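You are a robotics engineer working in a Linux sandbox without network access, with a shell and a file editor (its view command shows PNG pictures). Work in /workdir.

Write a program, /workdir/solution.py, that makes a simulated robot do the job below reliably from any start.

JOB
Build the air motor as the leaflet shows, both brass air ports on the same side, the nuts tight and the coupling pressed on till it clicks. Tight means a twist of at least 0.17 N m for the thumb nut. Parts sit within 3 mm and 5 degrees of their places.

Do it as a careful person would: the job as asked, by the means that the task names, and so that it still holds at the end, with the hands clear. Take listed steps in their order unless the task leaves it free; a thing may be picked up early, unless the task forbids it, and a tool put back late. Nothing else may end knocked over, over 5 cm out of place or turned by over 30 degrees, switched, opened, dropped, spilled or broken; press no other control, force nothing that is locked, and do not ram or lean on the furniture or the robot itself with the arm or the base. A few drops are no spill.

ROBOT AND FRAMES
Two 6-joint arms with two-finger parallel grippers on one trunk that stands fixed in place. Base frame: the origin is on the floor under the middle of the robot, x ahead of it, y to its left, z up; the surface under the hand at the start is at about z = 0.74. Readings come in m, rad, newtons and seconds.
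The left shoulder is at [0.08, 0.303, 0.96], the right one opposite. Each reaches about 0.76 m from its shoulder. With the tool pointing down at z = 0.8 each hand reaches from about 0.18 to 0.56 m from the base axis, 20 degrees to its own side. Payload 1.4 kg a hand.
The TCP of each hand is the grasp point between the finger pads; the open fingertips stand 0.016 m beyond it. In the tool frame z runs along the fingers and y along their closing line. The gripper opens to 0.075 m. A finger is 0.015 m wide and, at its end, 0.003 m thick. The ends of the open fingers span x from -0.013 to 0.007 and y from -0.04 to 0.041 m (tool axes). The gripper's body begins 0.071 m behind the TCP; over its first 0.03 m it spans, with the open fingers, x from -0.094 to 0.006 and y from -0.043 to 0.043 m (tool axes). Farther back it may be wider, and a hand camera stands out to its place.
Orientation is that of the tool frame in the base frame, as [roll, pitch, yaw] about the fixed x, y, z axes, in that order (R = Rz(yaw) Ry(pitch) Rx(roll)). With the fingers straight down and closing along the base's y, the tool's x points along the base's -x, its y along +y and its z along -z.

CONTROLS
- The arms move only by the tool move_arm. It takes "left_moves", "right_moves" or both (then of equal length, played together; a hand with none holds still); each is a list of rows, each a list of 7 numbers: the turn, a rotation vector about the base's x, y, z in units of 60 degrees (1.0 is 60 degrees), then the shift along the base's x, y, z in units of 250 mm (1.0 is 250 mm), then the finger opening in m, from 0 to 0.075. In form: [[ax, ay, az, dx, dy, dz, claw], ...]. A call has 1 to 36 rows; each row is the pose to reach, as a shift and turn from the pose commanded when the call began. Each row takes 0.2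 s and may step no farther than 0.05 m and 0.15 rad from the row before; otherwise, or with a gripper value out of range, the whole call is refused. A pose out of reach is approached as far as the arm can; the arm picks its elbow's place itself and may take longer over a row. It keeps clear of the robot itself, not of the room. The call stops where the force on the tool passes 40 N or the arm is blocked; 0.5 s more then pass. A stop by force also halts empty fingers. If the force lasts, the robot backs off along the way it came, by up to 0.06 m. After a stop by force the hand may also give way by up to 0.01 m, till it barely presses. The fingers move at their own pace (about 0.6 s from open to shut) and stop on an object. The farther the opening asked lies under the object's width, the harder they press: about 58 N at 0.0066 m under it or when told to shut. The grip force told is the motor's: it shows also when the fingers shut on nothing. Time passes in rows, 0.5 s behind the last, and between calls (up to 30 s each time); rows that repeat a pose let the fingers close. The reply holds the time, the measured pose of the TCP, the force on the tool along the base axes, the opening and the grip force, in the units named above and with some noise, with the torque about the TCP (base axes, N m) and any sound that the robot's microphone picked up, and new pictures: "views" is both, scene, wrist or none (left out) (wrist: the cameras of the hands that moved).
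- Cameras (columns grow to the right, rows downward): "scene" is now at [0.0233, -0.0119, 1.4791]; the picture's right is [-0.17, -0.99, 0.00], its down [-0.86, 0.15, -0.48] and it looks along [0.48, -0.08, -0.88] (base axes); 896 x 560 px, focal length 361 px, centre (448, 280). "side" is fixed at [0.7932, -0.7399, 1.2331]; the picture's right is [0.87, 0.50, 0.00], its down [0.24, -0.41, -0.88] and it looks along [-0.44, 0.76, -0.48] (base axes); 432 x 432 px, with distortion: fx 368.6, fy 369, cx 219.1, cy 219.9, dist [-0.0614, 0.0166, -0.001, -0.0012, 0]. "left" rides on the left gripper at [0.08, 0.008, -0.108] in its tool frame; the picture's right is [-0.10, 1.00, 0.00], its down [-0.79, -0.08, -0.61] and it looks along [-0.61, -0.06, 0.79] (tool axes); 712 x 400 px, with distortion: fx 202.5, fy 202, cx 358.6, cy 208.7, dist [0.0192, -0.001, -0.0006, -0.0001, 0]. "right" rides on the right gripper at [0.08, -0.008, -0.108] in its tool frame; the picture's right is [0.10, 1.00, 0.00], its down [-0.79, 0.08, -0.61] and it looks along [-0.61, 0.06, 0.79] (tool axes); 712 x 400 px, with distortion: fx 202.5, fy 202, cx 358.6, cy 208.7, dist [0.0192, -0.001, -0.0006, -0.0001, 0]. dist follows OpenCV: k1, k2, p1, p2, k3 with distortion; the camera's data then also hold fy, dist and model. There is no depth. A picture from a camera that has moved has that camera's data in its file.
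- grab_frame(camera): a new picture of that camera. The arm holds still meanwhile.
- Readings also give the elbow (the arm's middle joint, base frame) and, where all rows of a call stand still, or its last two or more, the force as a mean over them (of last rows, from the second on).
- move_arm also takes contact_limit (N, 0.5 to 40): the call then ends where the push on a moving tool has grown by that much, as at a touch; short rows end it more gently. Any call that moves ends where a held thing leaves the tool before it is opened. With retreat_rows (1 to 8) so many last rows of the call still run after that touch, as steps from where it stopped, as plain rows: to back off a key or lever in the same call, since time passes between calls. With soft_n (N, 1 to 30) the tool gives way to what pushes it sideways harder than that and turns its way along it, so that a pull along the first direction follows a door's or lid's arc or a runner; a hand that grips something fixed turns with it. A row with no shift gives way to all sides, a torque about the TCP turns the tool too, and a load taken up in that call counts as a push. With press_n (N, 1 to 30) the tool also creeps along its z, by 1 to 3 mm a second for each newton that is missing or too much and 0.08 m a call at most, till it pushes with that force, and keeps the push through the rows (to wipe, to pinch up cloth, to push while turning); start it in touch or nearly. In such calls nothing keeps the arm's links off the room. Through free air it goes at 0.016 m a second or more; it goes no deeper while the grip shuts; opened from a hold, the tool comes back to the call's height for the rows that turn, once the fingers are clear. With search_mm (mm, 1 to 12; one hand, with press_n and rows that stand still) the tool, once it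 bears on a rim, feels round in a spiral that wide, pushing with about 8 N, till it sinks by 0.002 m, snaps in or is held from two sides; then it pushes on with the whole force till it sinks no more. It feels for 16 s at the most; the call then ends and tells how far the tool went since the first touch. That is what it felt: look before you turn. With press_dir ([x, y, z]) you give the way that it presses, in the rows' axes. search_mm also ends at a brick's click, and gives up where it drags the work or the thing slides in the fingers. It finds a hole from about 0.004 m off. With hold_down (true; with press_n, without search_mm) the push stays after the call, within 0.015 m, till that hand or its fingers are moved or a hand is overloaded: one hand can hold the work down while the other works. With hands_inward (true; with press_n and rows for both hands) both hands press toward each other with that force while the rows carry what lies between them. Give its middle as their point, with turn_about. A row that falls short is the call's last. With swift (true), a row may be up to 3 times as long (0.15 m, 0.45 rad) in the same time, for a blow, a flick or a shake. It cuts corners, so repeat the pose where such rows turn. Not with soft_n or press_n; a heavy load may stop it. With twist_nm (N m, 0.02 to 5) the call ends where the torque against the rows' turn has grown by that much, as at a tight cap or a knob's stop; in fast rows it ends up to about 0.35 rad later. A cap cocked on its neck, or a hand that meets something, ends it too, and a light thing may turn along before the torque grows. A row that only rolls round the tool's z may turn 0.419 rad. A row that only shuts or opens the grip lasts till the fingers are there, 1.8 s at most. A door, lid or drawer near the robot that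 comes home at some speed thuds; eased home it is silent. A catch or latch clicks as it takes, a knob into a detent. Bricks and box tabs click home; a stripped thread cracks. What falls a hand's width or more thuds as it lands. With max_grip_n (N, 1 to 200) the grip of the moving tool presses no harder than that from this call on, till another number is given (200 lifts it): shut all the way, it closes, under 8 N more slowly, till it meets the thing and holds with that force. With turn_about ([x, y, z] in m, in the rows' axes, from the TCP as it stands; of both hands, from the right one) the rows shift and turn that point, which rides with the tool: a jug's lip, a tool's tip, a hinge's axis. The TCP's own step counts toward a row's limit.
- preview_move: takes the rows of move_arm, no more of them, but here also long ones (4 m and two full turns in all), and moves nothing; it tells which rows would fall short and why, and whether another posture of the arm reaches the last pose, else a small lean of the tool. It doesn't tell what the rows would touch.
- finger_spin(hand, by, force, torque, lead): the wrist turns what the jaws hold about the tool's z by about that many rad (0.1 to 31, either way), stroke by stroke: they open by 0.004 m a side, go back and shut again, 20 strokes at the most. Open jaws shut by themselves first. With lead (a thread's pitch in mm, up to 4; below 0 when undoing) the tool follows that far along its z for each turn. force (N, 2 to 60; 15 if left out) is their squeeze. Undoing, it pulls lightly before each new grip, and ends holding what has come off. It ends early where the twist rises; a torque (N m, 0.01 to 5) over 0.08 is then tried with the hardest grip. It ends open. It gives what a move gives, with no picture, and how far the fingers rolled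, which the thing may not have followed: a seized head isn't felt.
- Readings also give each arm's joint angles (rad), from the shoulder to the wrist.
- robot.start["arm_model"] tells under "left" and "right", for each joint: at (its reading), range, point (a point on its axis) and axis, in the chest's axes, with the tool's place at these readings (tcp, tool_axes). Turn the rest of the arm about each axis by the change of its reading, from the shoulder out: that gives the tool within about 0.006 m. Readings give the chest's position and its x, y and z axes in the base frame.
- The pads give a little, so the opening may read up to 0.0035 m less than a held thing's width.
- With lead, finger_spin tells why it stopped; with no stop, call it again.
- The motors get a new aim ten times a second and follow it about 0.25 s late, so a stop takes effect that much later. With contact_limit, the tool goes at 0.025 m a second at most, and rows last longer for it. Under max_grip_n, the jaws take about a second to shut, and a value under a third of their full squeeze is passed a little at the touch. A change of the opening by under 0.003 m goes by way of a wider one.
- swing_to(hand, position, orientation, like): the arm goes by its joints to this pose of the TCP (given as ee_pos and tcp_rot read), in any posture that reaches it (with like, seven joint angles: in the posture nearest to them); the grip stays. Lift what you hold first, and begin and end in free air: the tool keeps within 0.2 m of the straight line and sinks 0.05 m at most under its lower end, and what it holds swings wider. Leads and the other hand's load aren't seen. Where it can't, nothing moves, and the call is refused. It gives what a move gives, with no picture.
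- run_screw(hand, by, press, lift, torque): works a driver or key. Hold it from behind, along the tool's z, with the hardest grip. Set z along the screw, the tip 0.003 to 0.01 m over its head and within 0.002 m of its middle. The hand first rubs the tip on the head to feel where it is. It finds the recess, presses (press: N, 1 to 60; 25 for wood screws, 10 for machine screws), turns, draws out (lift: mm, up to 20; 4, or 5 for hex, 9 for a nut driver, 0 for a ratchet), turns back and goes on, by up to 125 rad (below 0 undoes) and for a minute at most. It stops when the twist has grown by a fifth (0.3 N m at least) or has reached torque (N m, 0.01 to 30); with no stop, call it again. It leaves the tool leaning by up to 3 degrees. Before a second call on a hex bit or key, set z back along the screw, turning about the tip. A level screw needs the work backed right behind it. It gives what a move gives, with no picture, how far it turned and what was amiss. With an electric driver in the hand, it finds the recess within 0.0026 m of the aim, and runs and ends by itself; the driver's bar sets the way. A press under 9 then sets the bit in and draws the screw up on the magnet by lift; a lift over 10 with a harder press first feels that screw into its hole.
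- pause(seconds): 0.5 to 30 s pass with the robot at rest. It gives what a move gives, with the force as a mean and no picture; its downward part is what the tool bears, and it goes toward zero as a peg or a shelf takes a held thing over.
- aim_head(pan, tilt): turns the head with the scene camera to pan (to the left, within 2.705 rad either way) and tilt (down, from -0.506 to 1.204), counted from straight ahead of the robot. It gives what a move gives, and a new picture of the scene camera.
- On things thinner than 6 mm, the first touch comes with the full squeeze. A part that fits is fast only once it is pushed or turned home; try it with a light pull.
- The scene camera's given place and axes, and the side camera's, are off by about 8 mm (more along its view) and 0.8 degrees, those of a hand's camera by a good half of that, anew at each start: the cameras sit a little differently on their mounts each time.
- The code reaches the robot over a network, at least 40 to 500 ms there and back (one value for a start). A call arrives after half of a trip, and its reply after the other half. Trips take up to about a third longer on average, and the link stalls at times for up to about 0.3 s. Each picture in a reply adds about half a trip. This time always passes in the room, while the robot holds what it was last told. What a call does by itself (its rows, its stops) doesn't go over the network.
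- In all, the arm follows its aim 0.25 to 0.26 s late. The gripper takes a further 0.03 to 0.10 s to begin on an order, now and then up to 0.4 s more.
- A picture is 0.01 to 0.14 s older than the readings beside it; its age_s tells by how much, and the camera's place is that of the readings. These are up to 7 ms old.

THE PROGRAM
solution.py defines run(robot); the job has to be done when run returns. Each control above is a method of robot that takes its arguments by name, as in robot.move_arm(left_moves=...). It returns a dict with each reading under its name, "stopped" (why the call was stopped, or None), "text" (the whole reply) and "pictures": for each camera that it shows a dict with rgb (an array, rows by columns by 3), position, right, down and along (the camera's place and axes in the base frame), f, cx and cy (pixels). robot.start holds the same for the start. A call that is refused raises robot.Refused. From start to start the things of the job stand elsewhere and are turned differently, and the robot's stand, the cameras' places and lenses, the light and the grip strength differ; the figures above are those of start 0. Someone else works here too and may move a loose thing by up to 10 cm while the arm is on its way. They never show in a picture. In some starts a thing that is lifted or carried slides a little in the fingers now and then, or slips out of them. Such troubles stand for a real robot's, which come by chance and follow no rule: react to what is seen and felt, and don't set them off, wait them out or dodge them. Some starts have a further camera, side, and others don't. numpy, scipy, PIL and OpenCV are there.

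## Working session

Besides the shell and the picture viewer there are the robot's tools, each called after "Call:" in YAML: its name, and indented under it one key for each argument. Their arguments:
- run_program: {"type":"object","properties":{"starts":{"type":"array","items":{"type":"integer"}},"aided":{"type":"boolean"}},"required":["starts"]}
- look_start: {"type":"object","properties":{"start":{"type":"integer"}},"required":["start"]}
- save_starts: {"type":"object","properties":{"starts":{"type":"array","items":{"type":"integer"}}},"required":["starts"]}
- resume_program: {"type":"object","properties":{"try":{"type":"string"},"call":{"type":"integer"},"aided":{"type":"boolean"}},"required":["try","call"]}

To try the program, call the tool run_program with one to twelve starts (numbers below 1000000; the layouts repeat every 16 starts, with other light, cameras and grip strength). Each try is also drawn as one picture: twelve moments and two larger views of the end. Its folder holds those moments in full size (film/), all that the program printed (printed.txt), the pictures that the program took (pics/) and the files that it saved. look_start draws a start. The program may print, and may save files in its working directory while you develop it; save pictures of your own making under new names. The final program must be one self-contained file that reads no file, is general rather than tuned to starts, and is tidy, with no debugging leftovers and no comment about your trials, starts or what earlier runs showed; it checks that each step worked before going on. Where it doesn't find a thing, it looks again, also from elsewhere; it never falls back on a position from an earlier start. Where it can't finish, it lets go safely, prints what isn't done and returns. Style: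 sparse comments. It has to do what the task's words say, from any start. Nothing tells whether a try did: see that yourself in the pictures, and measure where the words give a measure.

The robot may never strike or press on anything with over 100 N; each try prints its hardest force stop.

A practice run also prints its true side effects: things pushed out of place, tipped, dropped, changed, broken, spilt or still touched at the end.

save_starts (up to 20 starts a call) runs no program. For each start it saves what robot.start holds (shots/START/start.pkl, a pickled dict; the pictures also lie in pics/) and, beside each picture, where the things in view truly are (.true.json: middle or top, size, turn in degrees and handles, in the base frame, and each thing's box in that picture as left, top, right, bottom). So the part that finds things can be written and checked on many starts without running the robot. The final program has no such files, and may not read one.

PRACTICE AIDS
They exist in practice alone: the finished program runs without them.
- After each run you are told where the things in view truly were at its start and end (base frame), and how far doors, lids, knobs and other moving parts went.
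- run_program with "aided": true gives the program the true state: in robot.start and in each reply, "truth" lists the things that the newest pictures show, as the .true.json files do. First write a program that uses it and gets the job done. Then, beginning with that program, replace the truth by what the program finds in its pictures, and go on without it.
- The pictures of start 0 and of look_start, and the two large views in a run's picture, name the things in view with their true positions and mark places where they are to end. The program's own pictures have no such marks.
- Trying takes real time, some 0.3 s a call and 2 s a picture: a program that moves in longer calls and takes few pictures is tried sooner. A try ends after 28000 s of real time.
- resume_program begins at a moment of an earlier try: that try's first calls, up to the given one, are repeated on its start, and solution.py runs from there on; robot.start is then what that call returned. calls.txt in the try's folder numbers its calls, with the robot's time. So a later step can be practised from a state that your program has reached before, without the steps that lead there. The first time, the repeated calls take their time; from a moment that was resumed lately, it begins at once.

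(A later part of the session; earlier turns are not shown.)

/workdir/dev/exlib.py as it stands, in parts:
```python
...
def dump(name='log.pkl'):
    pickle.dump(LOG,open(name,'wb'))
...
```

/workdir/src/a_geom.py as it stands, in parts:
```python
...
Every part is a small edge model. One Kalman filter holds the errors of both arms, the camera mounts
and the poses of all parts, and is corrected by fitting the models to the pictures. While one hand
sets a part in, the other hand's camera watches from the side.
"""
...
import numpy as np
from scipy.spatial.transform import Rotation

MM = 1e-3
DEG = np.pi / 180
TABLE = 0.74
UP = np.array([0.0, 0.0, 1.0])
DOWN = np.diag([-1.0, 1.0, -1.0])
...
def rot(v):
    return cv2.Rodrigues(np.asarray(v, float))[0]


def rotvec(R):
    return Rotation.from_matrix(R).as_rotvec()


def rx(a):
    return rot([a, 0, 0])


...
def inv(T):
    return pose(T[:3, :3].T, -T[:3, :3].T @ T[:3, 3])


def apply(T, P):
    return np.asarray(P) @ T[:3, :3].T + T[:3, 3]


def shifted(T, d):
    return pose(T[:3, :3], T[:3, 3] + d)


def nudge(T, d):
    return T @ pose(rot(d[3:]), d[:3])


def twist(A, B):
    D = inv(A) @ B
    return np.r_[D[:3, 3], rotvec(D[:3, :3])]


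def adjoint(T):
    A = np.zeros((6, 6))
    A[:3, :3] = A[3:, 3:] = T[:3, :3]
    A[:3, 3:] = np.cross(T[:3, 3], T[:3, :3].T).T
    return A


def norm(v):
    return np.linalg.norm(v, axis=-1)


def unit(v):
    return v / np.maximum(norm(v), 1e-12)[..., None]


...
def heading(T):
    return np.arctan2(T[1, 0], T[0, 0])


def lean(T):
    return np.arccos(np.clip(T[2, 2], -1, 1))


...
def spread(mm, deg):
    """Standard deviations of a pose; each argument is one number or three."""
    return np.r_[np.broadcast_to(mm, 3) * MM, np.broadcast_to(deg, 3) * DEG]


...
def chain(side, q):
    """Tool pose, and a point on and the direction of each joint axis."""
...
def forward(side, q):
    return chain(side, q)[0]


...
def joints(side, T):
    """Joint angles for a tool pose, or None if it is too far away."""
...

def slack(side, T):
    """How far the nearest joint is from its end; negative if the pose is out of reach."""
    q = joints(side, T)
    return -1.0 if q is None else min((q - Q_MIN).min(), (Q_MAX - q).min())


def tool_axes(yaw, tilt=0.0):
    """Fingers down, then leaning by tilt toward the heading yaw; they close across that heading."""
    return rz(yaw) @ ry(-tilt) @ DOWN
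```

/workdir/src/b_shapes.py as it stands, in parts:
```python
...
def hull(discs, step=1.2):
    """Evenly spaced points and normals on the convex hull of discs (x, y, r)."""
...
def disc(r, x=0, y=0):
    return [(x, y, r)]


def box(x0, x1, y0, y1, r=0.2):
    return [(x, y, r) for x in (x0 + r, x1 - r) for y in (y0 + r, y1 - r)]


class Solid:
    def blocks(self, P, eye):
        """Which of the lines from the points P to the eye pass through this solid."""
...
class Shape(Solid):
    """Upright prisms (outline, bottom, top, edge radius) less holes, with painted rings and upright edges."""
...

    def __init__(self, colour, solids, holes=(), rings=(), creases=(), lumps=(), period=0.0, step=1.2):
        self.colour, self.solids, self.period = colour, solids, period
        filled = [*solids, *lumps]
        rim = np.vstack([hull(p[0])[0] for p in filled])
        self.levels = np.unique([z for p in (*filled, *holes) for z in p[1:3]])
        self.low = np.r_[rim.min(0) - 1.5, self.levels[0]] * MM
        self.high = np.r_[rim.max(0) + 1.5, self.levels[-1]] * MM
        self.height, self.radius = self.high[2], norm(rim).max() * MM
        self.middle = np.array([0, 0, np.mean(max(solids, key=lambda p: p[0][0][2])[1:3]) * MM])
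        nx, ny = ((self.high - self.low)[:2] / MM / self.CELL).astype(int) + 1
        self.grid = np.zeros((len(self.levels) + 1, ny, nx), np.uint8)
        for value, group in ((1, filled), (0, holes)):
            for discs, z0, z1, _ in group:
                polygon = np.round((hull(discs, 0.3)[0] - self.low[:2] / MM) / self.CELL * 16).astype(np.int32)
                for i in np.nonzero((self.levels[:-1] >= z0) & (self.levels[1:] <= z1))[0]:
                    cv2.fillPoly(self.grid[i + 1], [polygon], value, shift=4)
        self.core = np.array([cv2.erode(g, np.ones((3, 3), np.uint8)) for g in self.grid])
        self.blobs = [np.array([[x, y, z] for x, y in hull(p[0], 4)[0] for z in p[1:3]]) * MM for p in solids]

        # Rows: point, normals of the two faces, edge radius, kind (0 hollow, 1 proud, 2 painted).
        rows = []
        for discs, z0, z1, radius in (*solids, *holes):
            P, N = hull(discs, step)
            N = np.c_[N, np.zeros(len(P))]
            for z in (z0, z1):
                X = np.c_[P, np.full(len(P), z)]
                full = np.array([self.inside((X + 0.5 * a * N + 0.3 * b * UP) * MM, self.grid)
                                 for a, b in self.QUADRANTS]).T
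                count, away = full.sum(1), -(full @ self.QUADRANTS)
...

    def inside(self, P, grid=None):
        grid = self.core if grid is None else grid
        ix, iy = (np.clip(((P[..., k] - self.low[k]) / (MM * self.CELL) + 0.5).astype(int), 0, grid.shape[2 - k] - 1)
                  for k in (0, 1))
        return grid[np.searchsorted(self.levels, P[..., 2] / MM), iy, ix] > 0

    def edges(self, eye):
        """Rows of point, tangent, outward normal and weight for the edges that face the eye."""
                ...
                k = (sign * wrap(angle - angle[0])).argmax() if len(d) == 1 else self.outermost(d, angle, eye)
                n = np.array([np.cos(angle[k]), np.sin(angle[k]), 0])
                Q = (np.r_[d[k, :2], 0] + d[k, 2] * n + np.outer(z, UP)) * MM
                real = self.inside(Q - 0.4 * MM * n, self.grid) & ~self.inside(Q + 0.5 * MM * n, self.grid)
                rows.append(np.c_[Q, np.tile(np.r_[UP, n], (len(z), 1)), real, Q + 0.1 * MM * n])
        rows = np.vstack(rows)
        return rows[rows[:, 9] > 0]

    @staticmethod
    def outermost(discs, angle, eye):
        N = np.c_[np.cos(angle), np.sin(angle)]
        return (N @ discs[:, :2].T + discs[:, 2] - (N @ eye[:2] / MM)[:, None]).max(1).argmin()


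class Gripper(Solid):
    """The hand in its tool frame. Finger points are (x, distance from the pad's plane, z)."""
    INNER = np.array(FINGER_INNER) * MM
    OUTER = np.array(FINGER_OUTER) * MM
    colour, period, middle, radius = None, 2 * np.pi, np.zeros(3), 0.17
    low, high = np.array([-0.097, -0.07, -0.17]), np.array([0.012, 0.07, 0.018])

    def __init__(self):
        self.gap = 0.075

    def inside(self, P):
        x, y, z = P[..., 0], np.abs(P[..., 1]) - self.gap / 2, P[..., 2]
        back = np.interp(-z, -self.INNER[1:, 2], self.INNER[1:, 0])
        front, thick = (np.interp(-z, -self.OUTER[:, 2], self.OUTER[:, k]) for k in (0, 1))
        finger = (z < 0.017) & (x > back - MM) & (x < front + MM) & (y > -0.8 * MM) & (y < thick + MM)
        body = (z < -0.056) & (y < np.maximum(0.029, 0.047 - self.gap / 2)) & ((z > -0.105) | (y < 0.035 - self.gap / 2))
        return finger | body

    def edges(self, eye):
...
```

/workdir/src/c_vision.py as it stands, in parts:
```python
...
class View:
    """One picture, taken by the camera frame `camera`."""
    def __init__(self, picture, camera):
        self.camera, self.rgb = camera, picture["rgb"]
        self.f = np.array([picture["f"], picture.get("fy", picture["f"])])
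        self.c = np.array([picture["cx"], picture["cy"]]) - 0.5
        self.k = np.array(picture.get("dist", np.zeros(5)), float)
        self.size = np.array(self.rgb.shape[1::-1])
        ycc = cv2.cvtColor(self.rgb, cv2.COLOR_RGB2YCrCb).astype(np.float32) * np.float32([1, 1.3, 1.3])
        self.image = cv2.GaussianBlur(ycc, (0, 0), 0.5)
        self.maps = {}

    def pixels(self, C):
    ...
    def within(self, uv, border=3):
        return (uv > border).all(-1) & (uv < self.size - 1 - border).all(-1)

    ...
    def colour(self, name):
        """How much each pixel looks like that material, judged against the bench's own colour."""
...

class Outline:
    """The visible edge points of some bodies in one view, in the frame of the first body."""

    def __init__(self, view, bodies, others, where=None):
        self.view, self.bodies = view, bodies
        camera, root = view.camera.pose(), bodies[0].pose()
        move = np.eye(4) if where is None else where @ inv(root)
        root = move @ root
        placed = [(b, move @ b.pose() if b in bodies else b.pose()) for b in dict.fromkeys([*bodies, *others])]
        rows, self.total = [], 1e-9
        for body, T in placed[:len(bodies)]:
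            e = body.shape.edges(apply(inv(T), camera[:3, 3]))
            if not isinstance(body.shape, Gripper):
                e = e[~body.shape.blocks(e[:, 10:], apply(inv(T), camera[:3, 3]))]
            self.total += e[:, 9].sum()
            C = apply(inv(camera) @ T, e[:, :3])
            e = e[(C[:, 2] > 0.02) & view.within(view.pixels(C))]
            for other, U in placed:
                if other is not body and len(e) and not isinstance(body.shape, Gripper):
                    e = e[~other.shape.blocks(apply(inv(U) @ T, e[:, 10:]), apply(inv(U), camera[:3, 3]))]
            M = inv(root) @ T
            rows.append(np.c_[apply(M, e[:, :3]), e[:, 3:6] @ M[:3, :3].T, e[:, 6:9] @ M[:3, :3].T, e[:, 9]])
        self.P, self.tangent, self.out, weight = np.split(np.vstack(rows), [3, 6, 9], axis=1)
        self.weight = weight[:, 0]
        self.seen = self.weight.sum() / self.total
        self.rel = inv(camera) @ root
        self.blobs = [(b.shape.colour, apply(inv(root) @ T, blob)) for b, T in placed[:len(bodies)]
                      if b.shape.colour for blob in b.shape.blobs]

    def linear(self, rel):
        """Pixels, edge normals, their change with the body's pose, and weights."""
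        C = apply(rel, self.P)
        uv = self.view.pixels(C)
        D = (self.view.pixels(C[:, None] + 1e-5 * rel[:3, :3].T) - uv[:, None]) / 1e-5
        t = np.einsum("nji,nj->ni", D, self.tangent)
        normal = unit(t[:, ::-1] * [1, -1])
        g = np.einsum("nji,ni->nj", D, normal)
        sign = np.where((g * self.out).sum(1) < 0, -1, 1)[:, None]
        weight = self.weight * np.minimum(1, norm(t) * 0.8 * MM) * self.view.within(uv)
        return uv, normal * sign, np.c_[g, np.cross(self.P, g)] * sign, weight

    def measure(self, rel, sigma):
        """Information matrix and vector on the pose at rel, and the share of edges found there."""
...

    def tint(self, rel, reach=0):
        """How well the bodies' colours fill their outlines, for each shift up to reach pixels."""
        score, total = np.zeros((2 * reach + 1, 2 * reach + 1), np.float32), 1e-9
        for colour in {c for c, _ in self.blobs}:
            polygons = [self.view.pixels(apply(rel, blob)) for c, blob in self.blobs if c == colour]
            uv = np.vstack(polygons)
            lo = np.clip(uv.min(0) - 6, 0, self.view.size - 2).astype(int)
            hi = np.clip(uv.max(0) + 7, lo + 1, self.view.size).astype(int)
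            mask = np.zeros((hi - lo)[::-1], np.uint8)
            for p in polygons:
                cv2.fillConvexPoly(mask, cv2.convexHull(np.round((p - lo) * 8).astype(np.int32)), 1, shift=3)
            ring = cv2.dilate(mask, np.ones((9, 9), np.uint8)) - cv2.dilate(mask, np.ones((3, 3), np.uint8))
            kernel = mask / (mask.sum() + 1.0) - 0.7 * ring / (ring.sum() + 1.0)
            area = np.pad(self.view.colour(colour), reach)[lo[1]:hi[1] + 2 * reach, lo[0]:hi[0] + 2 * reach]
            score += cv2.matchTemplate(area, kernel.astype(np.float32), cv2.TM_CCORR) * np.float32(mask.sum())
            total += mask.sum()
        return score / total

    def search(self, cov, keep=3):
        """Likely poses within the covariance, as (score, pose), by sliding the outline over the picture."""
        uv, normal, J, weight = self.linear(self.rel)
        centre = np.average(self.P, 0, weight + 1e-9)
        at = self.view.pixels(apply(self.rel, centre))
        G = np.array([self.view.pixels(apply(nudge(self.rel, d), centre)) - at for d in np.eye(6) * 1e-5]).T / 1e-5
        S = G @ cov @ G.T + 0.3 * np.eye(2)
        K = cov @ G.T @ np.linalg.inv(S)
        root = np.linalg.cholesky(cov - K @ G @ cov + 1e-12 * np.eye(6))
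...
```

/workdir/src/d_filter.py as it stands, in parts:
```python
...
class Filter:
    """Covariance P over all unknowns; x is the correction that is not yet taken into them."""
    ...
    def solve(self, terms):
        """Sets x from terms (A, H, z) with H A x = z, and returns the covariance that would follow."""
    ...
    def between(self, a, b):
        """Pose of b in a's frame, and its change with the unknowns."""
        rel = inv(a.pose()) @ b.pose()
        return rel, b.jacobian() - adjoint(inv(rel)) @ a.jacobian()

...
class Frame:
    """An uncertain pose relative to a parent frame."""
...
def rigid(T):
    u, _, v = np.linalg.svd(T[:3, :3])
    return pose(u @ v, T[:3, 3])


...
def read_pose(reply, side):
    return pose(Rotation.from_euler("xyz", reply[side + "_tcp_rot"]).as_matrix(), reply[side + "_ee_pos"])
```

```bash
cd /workdir; cp -r src src_old0; python3 - <<'E'
import re
s=open('src/a_geom.py').read()
s=s.replace("from scipy.spatial.transform import Rotation","from scipy.spatial import ConvexHull\nfrom scipy.spatial.transform import Rotation")
s=s.replace('''and the poses of all parts, and is corrected by fitting the models to the pictures. While one hand
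sets a part in, the other hand's camera watches from the side.''','''and the poses of all parts, and is corrected by fitting the models to the pictures.''')
s=s.replace('''def rotvec(R):
    return Rotation.from_matrix(R).as_rotvec()
''','''def rotvec(R):
    v = np.array([R[2, 1] - R[1, 2], R[0, 2] - R[2, 0], R[1, 0] - R[0, 1]]) / 2
    c = (np.trace(R) - 1) / 2
    return v / np.sinc(np.arctan2(norm(v), c) / np.pi) if c > -0.9 else Rotation.from_matrix(R).as_rotvec()
''')
s=s.replace('''def rx(a):
    return rot([a, 0, 0])''','''def rx(a):
    return rot([a, 0, 0])''')
s=s.replace('''def adjoint(T):''','''def blend(A, B, t):
    return nudge(A, t * twist(A, B))


def adjoint(T):''')
s=s.replace('''def slack(side, T):
    """How far the nearest joint is from its end; negative if the pose is out of reach."""
    q = joints(side, T)
    return''','''def slack(q):
    """How far the nearest joint is from its end; negative if out of reach."""
    return''')
open('src/a_geom.py','w').write(s)

s=open('src/b_shapes.py').read()
s=s.replace('''    def __init__(self, colour, solids, holes=(), rings=(), creases=(), lumps=(), period=0.0, step=1.2):
        self.colour, self.solids, self.period = colour, solids, period
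''','''    def __init__(self, colour, solids, holes=(), rings=(), creases=(), lumps=(), period=0.0, step=1.2):
        self.colour, self.solids, self.period = colour, solids, period
''')
s=s.replace('''        self.blobs = [np.array([[x, y, z] for x, y in hull(p[0], 4)[0] for z in p[1:3]]) * MM for p in solids]
''','''        self.blobs = [np.array([[x, y, z] for x, y in hull(p[0], 4)[0] for z in p[1:3]]) * MM for p in solids]
        self.skin = np.vstack([self.surface(*p[:3], 2.6 * step) for p in filled]) * MM
        self.corners = self.skin[ConvexHull(self.skin).vertices]
''')
s=s.replace('''    def inside(self, P, grid=None):''','''    @staticmethod
    def surface(discs, z0, z1, step):
        rim = hull(discs, step)[0]
        middle = rim.mean(0)
        wall = [np.c_[rim, np.full(len(rim), z)] for z in np.linspace(z0, z1, int((z1 - z0) / (1.5 * step)) + 2)]
        top = [np.c_[middle + k * (rim[::2] - middle), np.full(len(rim[::2]), z1)] for k in (0.35, 0.7)]
        return np.vstack(wall + top)

    def inside(self, P, grid=None):''')
s=s.replace('''class Gripper(Solid):''','''def block(xs, ys, zs):
    return [(x, y, z) for x in xs for y in ys for z in zs]


class Gripper(Solid):''')
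s=s.replace('''    INNER = np.array(FINGER_INNER) * MM
    OUTER = np.array(FINGER_OUTER) * MM
''','''    INNER = np.array([(6, 0, 16), (-5.8, 0.1, 15.8), (-23.9, 0.3, -6), (-49.3, 2.3, -35), (-70, 3, -58)]) * MM
    OUTER = np.array([(6, 2.9, 16), (7.2, 7, -12.2), (8.8, 18.4, -43.6), (7, 27, -58)]) * MM
    SECTIONS = [block((-6, 6), (0, 3), [16]), block((-29, 7.2), (0, 7), [-12]), block((-52, 8.5), (1, 17), [-38]),
                block((-74, 8.5), (2, 27), [-58]), block((-90, 8.5), (2, 27), [-70])]
    FINGER = [np.array(a + b) * MM for a, b in zip(SECTIONS, SECTIONS[1:])]
    BODY = [np.array(b) * MM for b in (block((-94, 7), (-48, 48), (-66, -101)), block((-84, -4), (-40, 40), (-101, -215)),
                                       block((63, 97), (-25, 25), (-93, -130)), block((0, 70), (-16, 16), (-108, -135)))]
    FACES = [np.unique(ConvexHull(piece).equations.round(6), axis=0) for piece in FINGER + BODY]
''')
s=s.replace('''    def inside(self, P):
        x, y, z = P[..., 0]''','''    @classmethod
    def pieces(cls, gap):
        return [(p + [0, gap / 2, 0]) * [1, s, 1] for p in cls.FINGER for s in (-1, 1)] + cls.BODY

    @classmethod
    def distance(cls, P, gap, fingers=True):
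        """How near the points, given in the tool frame, come to the hand."""
        P = P[(np.abs(P - [0, 0, -0.1]) < [0.125, 0.095, 0.145]).all(1)]
        if not len(P):
            return 0.03
        Q = np.c_[P[:, 0], np.abs(P[:, 1]) - gap / 2, P[:, 2]]
        return min(0.03, *(((Q if i < len(cls.FINGER) else P) @ f[:, :3].T + f[:, 3]).max(1).min()
                           for i, f in enumerate(cls.FACES) if fingers or i >= len(cls.FINGER)))

    def inside(self, P):
        x, y, z = P[..., 0]''')
s=s.rstrip()+'''


def rotor_shape():
    ways = [np.array(u) for u in ((1, 0), (0, 1), (-1, 0), (0, -1))]
    slots = [box(7, 20, -1.8, 1.8), box(-20, -7, -1.8, 1.8), box(-1.8, 1.8, 7, 20), box(-1.8, 1.8, -20, -7)]
    creases = [(17.9 * u + 1.8 * s * u[::-1], 9, 48.2, u, -s * u[::-1]) for u in ways for s in (-1, 1)]
    return Shape("metal", [(disc(4.9), 0, 9, 0.8), (disc(18), 9, 48.2, 0.5), (disc(4.9), 48.2, 77.2, 1)],
                 [(s, 9, 48.2, 0.3) for s in slots], creases=creases, period=np.pi / 2)


LEMON = [(0, 0, 27), (32, 0, 8), (-32, 0, 8)]
STUDS = (-32, 32)
SHAPES = {
    "base": Shape("metal", [(LEMON, 0, 16, 0.6), *((disc(2.9, x), 16, 82, 0.8) for x in STUDS)],
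                  [(disc(13.15), 8, 16, 0.5), (disc(6), 0, 8, 0.3)], lumps=[(box(-5, 5, -30, -26), 3, 13, 0)],
                  period=2 * np.pi),
    "cylinder": Shape("green", [(LEMON, 0, 40, 0.6)],
                      [(disc(20.6, 0, 2), 0, 40, 0.5), *((disc(3.45, x), 0, 40, 0.5) for x in STUDS)],
                      lumps=[(box(-6, 6, -30, -26), 14, 26, 0)], period=2 * np.pi),
    "plate": Shape("dark", [(LEMON, 0, 14, 0.6)],
                   [(disc(13.05), 6, 14, 0.5), (disc(5.7), 0, 6, 0.3), *((disc(3.65, x), 0, 14, 0.5) for x in STUDS)],
                   period=np.pi),
    "rotor": rotor_shape(),
    "nut": Shape("yellow", [(disc(6.9), 0, 14.2, 0.5), (disc(12.1), 14.2, 26, 0.6)], [(disc(3.1), 0, 26, 0.5)]),
    "coupling": Shape("blue", [(disc(10.9), 0, 24.4, 0.6), (disc(7.5), 24.4, 32, 0.6)]),
    "bearing": Shape("red", [(disc(12.8), 0, 8, 0.6)], [(disc(5.4), 0, 8, 0.6)], rings=[(disc(7.1), 8), (disc(11.9), 8)]),
    "vane": Shape("orange", [(box(-5.45, 5.45, -1.5, 1.5, 0.4), 0, 39, 0.4)], period=np.pi),
    "vane rack": Shape("white", [(box(-20, 20, -86, 86, 0.5), 0, 6, 0.5), (box(-11, 11, -72, 72, 0.5), 6, 18, 0.3)],
                       step=2.5, period=np.pi),
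    "bearing rack": Shape("white", [(box(-25, 25, -85, 85, 0.5), 0, 16, 0.5)], [(disc(6, 0, 55), 4, 16, 0.3)],
                          lumps=[(disc(r, 0, y), z0, z1, 0) for y in (-5, -55) for r, z0, z1 in ((6, 16, 26), (4, 26, 32))],
                          step=2.5, period=2 * np.pi),
}
'''
open('src/b_shapes.py','w').write(s)

s=open('src/c_vision.py').read()
a=s.index('class Outline:'); b=s.index('    def linear(self, rel):')
s=s[:a]+'''class Outline:
    """The edge points of a body that one view shows, with the body's expected pose rel in that view."""

    def __init__(self, view, body, others, where=None):
        self.view, self.body, shape = view, body, body.shape
        camera, T = view.camera.pose(), body.pose() if where is None else where
        self.rel, eye = inv(camera) @ T, apply(inv(T), camera[:3, 3])
        e = shape.edges(eye)
        if isinstance(shape, Shape):
            e = e[~shape.blocks(e[:, 10:], eye)]
        total = e[:, 9].sum() + 1e-9
        C = apply(self.rel, e[:, :3])
        e = e[(C[:, 2] > 0.02) & view.within(view.pixels(C))]
        for other in others:
            if other is not body and len(e):
                U = inv(other.pose()) @ T
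                a, b = apply(U, shape.middle) - other.shape.middle, apply(U, eye) - other.shape.middle
                nearest = a + (b - a) * np.clip(a @ (a - b) / ((b - a) @ (b - a)), 0, 1)
                if norm(nearest) < shape.span + other.shape.span:
                    e = e[~other.shape.blocks(apply(U, e[:, 10:]), apply(U, eye))]
        self.P, self.tangent, self.out, self.weight = e[:, :3], e[:, 3:6], e[:, 6:9], e[:, 9]
        self.seen = self.weight.sum() / total
        self.size = self.linear(self.rel)[3].sum() if len(e) else 0

'''+s[b:]
a=s.index('    def tint(self'); b=s.index('    def search(self')
s=s[:a]+'''    def tint(self, rel, reach=0):
        """How well the body's colour fills its outline, for each shift up to reach pixels."""
        shape = self.body.shape
        if shape.colour is None:
            return np.zeros((2 * reach + 1, 2 * reach + 1), np.float32)
        polygons = [self.view.pixels(apply(rel, blob)) for blob in shape.blobs]
        uv = np.vstack(polygons)
        lo = np.clip(uv.min(0) - 6, 0, self.view.size - 2).astype(int)
        hi = np.clip(uv.max(0) + 7, lo + 1, self.view.size).astype(int)
        mask = np.zeros((hi - lo)[::-1], np.uint8)
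        for p in polygons:
            cv2.fillConvexPoly(mask, cv2.convexHull(np.round((p - lo) * 8).astype(np.int32)), 1, shift=3)
        ring = cv2.dilate(mask, np.ones((9, 9), np.uint8)) - cv2.dilate(mask, np.ones((3, 3), np.uint8))
        kernel = mask / (mask.sum() + 1.0) - 0.7 * ring / (ring.sum() + 1.0)
        area = np.pad(self.view.colour(shape.colour), reach)[lo[1]:hi[1] + 2 * reach, lo[0]:hi[0] + 2 * reach]
        return cv2.matchTemplate(area, kernel.astype(np.float32), cv2.TM_CCORR)

'''+s[b:]
s=s.replace('np.array([picture["cx"], picture["cy"]]) - 0.5','np.array([picture["cx"], picture["cy"]]) - 0.4')
open('src/c_vision.py','w').write(s)
s=open('src/b_shapes.py').read()
s=s.replace('''        nx, ny = ((self.high''','''        self.span = np.hypot(self.radius, max(self.middle[2], self.height - self.middle[2]))
        nx, ny = ((self.high''')
s=s.replace("colour, period, middle, radius = None, 2 * np.pi, np.zeros(3), 0.17","colour, middle, span = None, np.array([-0.04, 0, -0.07]), 0.13")
open('src/b_shapes.py','w').write(s)
E
cat > src/e_scene.py <<'E'
class ToolFrame:
    """Where a hand truly is: its reading, plus errors of the joints (fixed, sagging, wandering) and of the mounts."""
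    FIXED, SAG, WANDER, SHOULDER, FLANGE = slice(0, 6), slice(6, 10), slice(10, 16), slice(16, 22), slice(22, 28)
    DRIFT = 0.15 * DEG

    def __init__(self, filt, side, reply):
        self.filter, self.side, self.shape, self.name = filt, side, Gripper(), side
        sd = np.r_[np.array([0.8, 1, 1, 3, 3, 3.5, 0.3, 0.3, 0.3, 0.4]) * DEG, [self.DRIFT] * 6,
                   spread(4, 0.6), spread(0.6, 0.5)]
        self.i, self.errors, self.q, self.key = filt.add(self, sd), np.zeros(len(sd)), None, None
        self.errors[self.SAG] = np.array([0.3, 0.25, 0.45, 1.2]) * DEG
        # The arm is set up so that the joint errors shift the tool little in the middle of its range.
        q = joints(side, pose(DOWN, SHOULDER[side] * [0, 0.7, 0] + [0.38, 0, 0.85]))
        mix = np.eye(len(sd))
        mix[16:19, self.FIXED] = -DOWN @ jacobian(side, q)[:3]
        filt.P[self.i, self.i] = mix @ filt.P[self.i, self.i] @ mix.T
        self.read(reply)

    def read(self, reply):
        self.reading, self.shape.gap = read_pose(reply, self.side), reply[self.side + "_finger_gap"]
        q = joints(self.side, self.reading)
        if q is not None:
            if self.q is not None:
                self.forget(np.exp(-np.abs(q - self.q) / 0.5 - np.abs(q - self.q).max() / 3))
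            self.q = q

    def forget(self, stay):
        i, P, stay = np.arange(28)[self.WANDER] + self.i.start, self.filter.P, np.broadcast_to(stay, 6)
        self.errors[self.WANDER] *= stay
        P[i] *= stay[:, None]
        P[:, i] *= stay
        P[i, i] += (1 - stay ** 2) * self.DRIFT ** 2

    def design(self, q):
        T, points, axes = chain(self.side, q)
        hand = apply(T, [-0.04, 0, -0.11])
        levers = [(0.3 * points[2] + 0.4 * points[3] + 0.3 * hand - points[1]) / 0.3,
                  (0.5 * points[3] + 0.4 * hand - 0.9 * points[2]) / 0.25, (hand - points[3]) / 0.1, (hand - points[4]) / 0.1]
        sag = np.zeros((6, 4))
        sag[1:5] = np.diag([r[0] * a[1] - r[1] * a[0] for r, a in zip(levers, axes[1:])])
        return np.hstack([np.eye(6), sag, np.eye(6)])

    def mounts(self, e):
        shoulder = pose(None, SHOULDER[self.side])
        return nudge(shoulder, e[self.SHOULDER]) @ inv(shoulder), nudge(np.eye(4), e[self.FLANGE])

    def true_pose(self, q):
        e = self.errors + self.filter.x[self.i]
        stand, flange = self.mounts(e)
        return stand @ forward(self.side, q + self.design(q) @ e[:16]) @ flange

    def joints_for(self, T):
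        """The joint readings at which the hand is truly at T, and the room left to the joints' ends."""
        stand, flange = self.mounts(self.errors)
        true = joints(self.side, inv(stand) @ T @ inv(flange))
        if slack(true) < -0.2:
            return None, -1.0
        q = true - self.design(true - self.errors[self.FIXED]) @ self.errors[:16]
        return q, min(slack(q), slack(true) + 0.02)

    def pose(self):
        key = self.q.tobytes() + (self.errors + self.filter.x[self.i]).tobytes()
        if key != self.key:
            self.key, self.cached = key, self.true_pose(self.q)
        return self.cached

    def jacobian(self):
        J = np.zeros((6, len(self.filter.x)))
        J[:, self.i] = np.hstack([jacobian(self.side, self.q) @ self.design(self.q),
                                  adjoint(inv(self.pose()) @ pose(None, SHOULDER[self.side])), np.eye(6)])
        return J

    def commit(self):
        self.errors += self.filter.x[self.i]


def term(filt, outline, rel, sigma):
    """What one outline, fitted at rel, says about the filter's unknowns."""
    now, A = filt.between(outline.view.camera, outline.body)
    H, b, _ = outline.measure(rel, sigma)
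    soft = np.linalg.inv(np.eye(6) + H @ np.diag(spread(0.06, 0.1) ** 2))
    return A, soft @ H, soft @ (b + H @ (twist(now, rel) + A @ filt.x))


class Match:
    def __init__(self, outline, rel, prior):
        self.outline = outline
        self.rel, self.share = outline.settle(rel, prior, (2, 1.6, 1.3, 1))
        d = twist(outline.rel, self.rel)
        self.tint, self.surprise = outline.tint(self.rel)[0, 0], d @ prior @ d
        self.score = self.share + 0.5 * self.tint - 0.008 * self.surprise


def locate(view, body, others, cov, places=(None,)):
    """The best match of a body near its expected pose, or near one of several; None if it is out of sight."""
    cov = cov + np.diag(spread(0.15, 0.15) ** 2)
    found = []
    for place in places:
        outline = Outline(view, body, others, place)
        if outline.size > 8:
            found += [(score, outline, rel) for score, rel in outline.search(cov, 3 if len(places) == 1 else 1)]
    found.sort(key=lambda f: -f[0])
    return max((Match(outline, rel, np.linalg.inv(cov)) for _, outline, rel in found[:4]),
               key=lambda m: m.score, default=None)


class Scene:
    """All that is known about the bench."""

    def __init__(self):
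        self.filter = Filter()
        self.things, self.tools, self.walls = [], [], np.zeros((0, 3))

    def add(self, kind, T, sd):
        thing = Frame(self.filter, None, T, sd, SHAPES[kind], kind)
        self.things.append(thing)
        return thing

    def all(self, kind):
        return [t for t in self.things if t.name == kind]

    def cloud(self, near, reach=0.3, without=()):
        clouds = [self.walls]
        for thing in self.things:
            T = thing.pose()
            if thing not in without and norm(T[:3, 3] - near) < reach + thing.shape.span:
                clouds.append(apply(T, thing.shape.skin))
        P = np.vstack(clouds)
        return P[norm(P - near) < reach]

    def doubt(self, camera, body, P=None):
        A = self.filter.between(camera, body)[1]
        return A @ (self.filter.P if P is None else P) @ A.T

    def fit(self, view, wanted=(), extra=3, skip=()):
        """Corrects the filter by one view, from the wanted things and a few landmarks. Returns the matches."""
        filt, others, camera = self.filter, self.things + self.tools, view.camera
        ranked = []
        for thing in self.things:
            if thing not in skip and (thing in wanted or not isinstance(thing.parent, ToolFrame)):
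                C = apply(inv(camera.pose()) @ thing.pose(), thing.shape.middle)
                if C[2] > 0.02 and view.within(view.pixels(C), -40):
                    outline = Outline(view, thing, others)
                    if outline.seen > (0.08 if thing in wanted else 0.4):
                        ranked.append((outline.size * outline.seen * DISTINCT.get(thing.shape.colour, 1), thing))
        ranked = [thing for _, thing in sorted(ranked, key=lambda r: -r[0])]
        marks = [thing for thing in ranked if thing not in wanted][:extra]
        terms, P, found = [], filt.P, {}
        for thing in ranked:
            if thing in wanted or thing in marks:
                match = locate(view, thing, others, self.doubt(camera, thing, P))
                if match and match.share > 0.42 and match.score > (0.52 if thing in wanted else 0.65):
                    found[thing] = match
                    terms.append(term(filt, match.outline, match.rel, 1))
                    P = filt.solve(terms)
        outlines = [Outline(view, thing, others) for thing in found]
        for sigma in (1.3, 1, 1):
            terms = [term(filt, o, filt.between(camera, o.body)[0], sigma) for o in outlines if o.size > 4]
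            filt.solve(terms)
        filt.commit(terms)
        return found


DISTINCT = {"metal": 0.4, "orange": 0.5, "white": 0.15}
E
cat > src/f_arm.py <<'E'
# ---------------------------------------------------------------- moving the arms

class Trouble(Exception):
    """A step has failed in a way that the caller may be able to mend."""


def camera_mount(side):
    s = 1 if side == "left" else -1
    return rigid(pose(np.array([[-0.0975 * s, -0.7866, -0.6097], [0.9952, -0.077 * s, -0.0597 * s], [0, -0.6126, 0.7904]]),
                      [0.08, 0.008 * s, -0.1066]))


class Arm:
    """One arm. Poses given to it are true poses of the tool."""

    def __init__(self, robot, scene, side):
        self.robot, self.scene, self.side = robot, scene, side
        self.tool = ToolFrame(scene.filter, side, robot.start)
        self.camera = Frame(scene.filter, self.tool, camera_mount(side), spread(4, 0.4))
        self.command, self.opening, self.held, self.other = self.tool.reading, 0.075, None, None
        self.reply = robot.start
        self.home = pose(tool_axes(0), [0.24, np.sign(SHOULDER[side][1]) * 0.44, 0.95])
        scene.tools.append(self.tool)

    def pose(self):
        return self.tool.pose()

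    def reach(self, *poses):
        return min(self.tool.joints_for(T)[1] for T in poses)

    def take(self, reply):
        self.reply = reply
        for tool in self.scene.tools:
            tool.read(reply)
        return reply

    def play(self, commands, opening=None, **options):
        self.opening = self.opening if opening is None else opening
        for i in range(0, len(commands), 36):
            part = commands[i:i + 36]
            rows = [[*(rotvec(T[:3, :3] @ self.command[:3, :3].T) / (60 * DEG)).tolist(),
                     *((T[:3, 3] - self.command[:3, 3]) / 0.25).tolist(), float(self.opening)] for T in part]
            reply = self.take(self.robot.move_arm(**{self.side + "_moves": rows}, **options))
            lag = twist(self.tool.reading, part[-1])
            astray = norm(lag[:3]) > 0.02 or norm(lag[3:]) > 5 * DEG
            self.command = self.tool.reading if reply["stopped"] or astray else part[-1]
            if reply["stopped"]:
                break
        return reply

    def follow(self, poses, opening=None, step=0.04, hold=0, **options):
        """Goes through the poses, from each to the next by its joints."""
        commands, q = [self.command], joints(self.side, self.command)
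        for T in poses:
            goal, room = self.tool.joints_for(T)
            if room < -0.01:
                raise Trouble("a pose is out of reach")
            q = goal if q is None else q
            d = twist(commands[-1], forward(self.side, goal))
            n = max(1, int(np.ceil(max(norm(d[:3]) / step, norm(d[3:]) / 0.14))))
            while True:
                part = [forward(self.side, q + (goal - q) * (i + 1) / n) for i in range(n)]
                steps = np.array([twist(a, b) for a, b in zip([commands[-1], *part], part)])
                if norm(steps[:, :3]).max() < 0.048 and norm(steps[:, 3:]).max() < 0.147 or n > 80:
                    break
                n += 1
            commands, q = commands + part, goal
        return self.play(commands[1:] + commands[-1:] * hold, opening, **options)

    def line(self, T, opening=None, step=0.02, **options):
        start = self.pose()
        n = max(1, int(np.ceil(norm(T[:3, 3] - start[:3, 3]) / step)))
        return self.follow([blend(start, T, (i + 1) / n) for i in range(n)], opening, step=0.04, **options)

    def settle(self, T, tolerance=0.5 * MM, tries=4, axes=(0, 1)):
        """Creeps up on a pose that is close by; the joints stick, so each try lands a little differently."""
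        for _ in range(tries):
            goal = forward(self.side, self.tool.joints_for(T)[0])
            miss = goal[:3, 3] - self.tool.reading[:3, 3]
            if norm(miss[list(axes)]) < tolerance and norm(miss) < 3 * tolerance:
                return True
            lead = self.command[:3, 3] - self.tool.reading[:3, 3]
            self.play([shifted(goal, np.clip(0.6 * lead, -3 * MM, 3 * MM))])
        return False

    def fingers(self, opening, **options):
        return self.play([self.command], opening, **options)

    def view(self):
        return View(self.robot.grab_frame(camera=self.side)["pictures"][self.side], self.camera)

    def look(self, *wanted, **options):
        self.last = self.view()
        return self.scene.fit(self.last, wanted, **options)

    def surface(self, T=None):
        """Points on the hand, the forearm and the upper arm."""
        T = self.pose() if T is None else T
        t = np.linspace(0, 1, 7)[:, None, None, None]
        hand = [(p[:, None] * t + p * (1 - t)).reshape(-1, 3) for p in Gripper.pieces(self.tool.shape.gap)]
        hand = np.unique(np.round(np.vstack(hand) / 0.008), axis=0) * 0.008
        points = chain(self.side, self.tool.joints_for(T)[0])[1]
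        bones = np.vstack([np.linspace(points[i], points[i + 1], 9) for i in (1, 2, 3)])
        ball = 0.04 * unit(np.array(block(*[(-1, 0, 1)] * 3), float))
        return np.vstack([apply(T, hand), (bones[:, None] + ball).reshape(-1, 3)])

    def clearance(self, T, gap, points):
        low = min(apply(T, p)[:, 2].min() for p in Gripper.pieces(gap)[::-1]) - TABLE
        return min(low, Gripper.distance(apply(inv(T), points), gap))

    def outline(self, T):
        """Corners of the hand and its load."""
        P = np.vstack(Gripper.pieces(self.opening))
        return apply(T, np.vstack([P, apply(self.held.rel, self.held.shape.corners)]) if self.held else P)

    def raised(self, T, level):
        """Poses that take the hand and its load from T up above a level, drawing in where the reach ends."""
        path, inward = [], -unit((T[:3, 3] - SHOULDER[self.side]) * [1, 1, 0])
        need = level - self.outline(T)[:, 2].min()
        for _ in range(int(np.ceil(need / 0.03))):
            T = shifted(T, UP * need / np.ceil(need / 0.03))
            for _ in range(12):
                if self.reach(T) > 0.015:
                    break
                T = shifted(T, inward * 0.004)
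            path.append(T)
        return path

    def route_room(self, poses, gap):
        """The least room that the hand and its load have along a route, not counting its tight ends."""
        qs = [self.tool.joints_for(T) for T in poses]
        if min(room for _, room in qs[1:]) < 0:
            return -1.0
        points = np.vstack([self.scene.cloud(self.pose()[:3, 3], 2, [self.held]), self.other.surface()])
        load = self.held and ConvexHull(apply(self.held.rel, self.held.shape.corners[::3])).equations
        least = 0.03
        for (a, _), (b, _) in zip(qs, qs[1:]):
            for t in np.linspace(0, 1, int(np.abs(b - a).max() / 0.04) + 2)[1:]:
                T = self.tool.true_pose(a + t * (b - a))
                near = points[np.abs(points - T[:3, 3]).max(1) < 0.28]
                room = self.clearance(T, gap, near)
                if self.held:
                    P = apply(inv(T), near[norm(near - T[:3, 3]) < 0.11])
                    room = min(room, self.outline(T)[:, 2].min() - TABLE, *(P @ load[:, :3].T + load[:, 3]).max(1))
                ends = min(norm(T[:3, 3] - E[:3, 3]) for E in (poses[0], poses[-1]))
                least = min(least, room + max(0, 0.014 - 0.25 * ends))
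        return least

    def travel(self, T, opening=None):
        """Goes to T through free air."""
        start, best = self.pose(), (-1.0, None)
        gap = max(self.tool.shape.gap, self.opening if opening is None else opening)
        routes = [(None, []), (0.79, []), (0.845, []), (0.88, []), (0.86, [self.home])]
        for level, via in routes:
            poses = [*self.raised(start, level), *via, *self.raised(T, level)[::-1], T] if level else [T]
            room = self.route_room([start, *poses], gap)
            best = max(best, (room, poses), key=lambda b: b[0])
            if room > 0.012:
                break
        if best[0] < 0.003:
            raise Trouble("no free way for the %s arm" % self.side)
        return self.follow(best[1], opening, hold=1)

    def park(self):
        if norm(self.pose()[:3, 3] - self.home[:3, 3]) > 0.02:
            self.travel(self.home)
E
cat > dev/common.py <<'E'
import sys,pickle,json,glob,time,os
import numpy as np
np.set_printoptions(precision=3,suppress=True,linewidth=170)
for f in sorted(glob.glob('/workdir/src/*.py')): exec(compile(open(f).read(),f,'exec'))
exec(compile(open('/workdir/dev/util.py').read(),'util','exec'))
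E
cat > dev/util.py <<'E'
def draw(v,outs,s=2,box=None):
    im=cv2.resize(v.rgb[...,::-1],None,fx=s,fy=s,interpolation=cv2.INTER_CUBIC)
    for o,rel in outs:
        for p,w in zip(v.pixels(apply(rel,o.P)),o.weight): cv2.circle(im,tuple(np.round(((p+0.5)*s-0.5)*16).astype(int).tolist()),8*(s>3)+4,(0,0,255) if w>=1 else (0,255,255),-1,cv2.LINE_AA,4)
    return im if box is None else im[box[1]*s:box[3]*s,box[0]*s:box[2]*s]
def truth(r):
    T={}
    for t in r['truth']: T.setdefault(t['name'].split()[-1],[]).append(t)
    return T
def f6(d): return np.round(np.asarray(d)*[1e3,1e3,1e3,57.3,57.3,57.3],1).tolist()
def mm(p): return np.round(np.asarray(p)*1e3,1).tolist()
def show(T): return '%s yaw %.1f lean %.1f'%(mm(T[:3,3]),heading(T)/DEG,lean(T)/DEG)
class Fx:
    def __init__(s,T,shape=None,name=''): s.T=T; s.shape=shape; s.name=name
    def pose(s): return s.T
import pickle,io,time,json,os
class _P(pickle.Pickler):
    def persistent_id(s,o):
        if isinstance(o,Shape): return 'shape:'+[k for k,v in SHAPES.items() if v is o][0]
        if type(o).__name__=='Spy': return 'robot:'
        if isinstance(o,type) and globals().get(o.__name__) is o and o.__module__==Scene.__module__: return 'class:'+o.__name__
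        if isinstance(o,View): o.maps={}; o.__dict__.pop('oriented',None); o.__dict__.pop('tone',None)
class _U(pickle.Unpickler):
    robot=None
    def persistent_load(s,p):
        k,n=p.split(':'); return SHAPES[n] if k=='shape' else globals()[n] if k=='class' else s.robot
def save(o,path):
    with open(path,'wb') as f: _P(f).dump(o)
def load(path,robot=None):
    with open(path,'rb') as f:
        u=_U(f); u.robot=robot; return u.load()
E
time python3 -c "
exec(open('dev/common.py').read())
for k,s in SHAPES.items(): print(k,len(s.skin),len(s.corners),len(s.rims))
"
```

```text
base 852 83 592
cylinder 764 76 620
plate 320 72 604
rotor 552 96 556
nut 199 61 230
coupling 230 57 192
bearing 101 50 289
vane 132 12 44
vane rack 396 24 602
bearing rack 437 30 380
real	0m1.118s
user	0m1.092s
sys	0m0.132s
```

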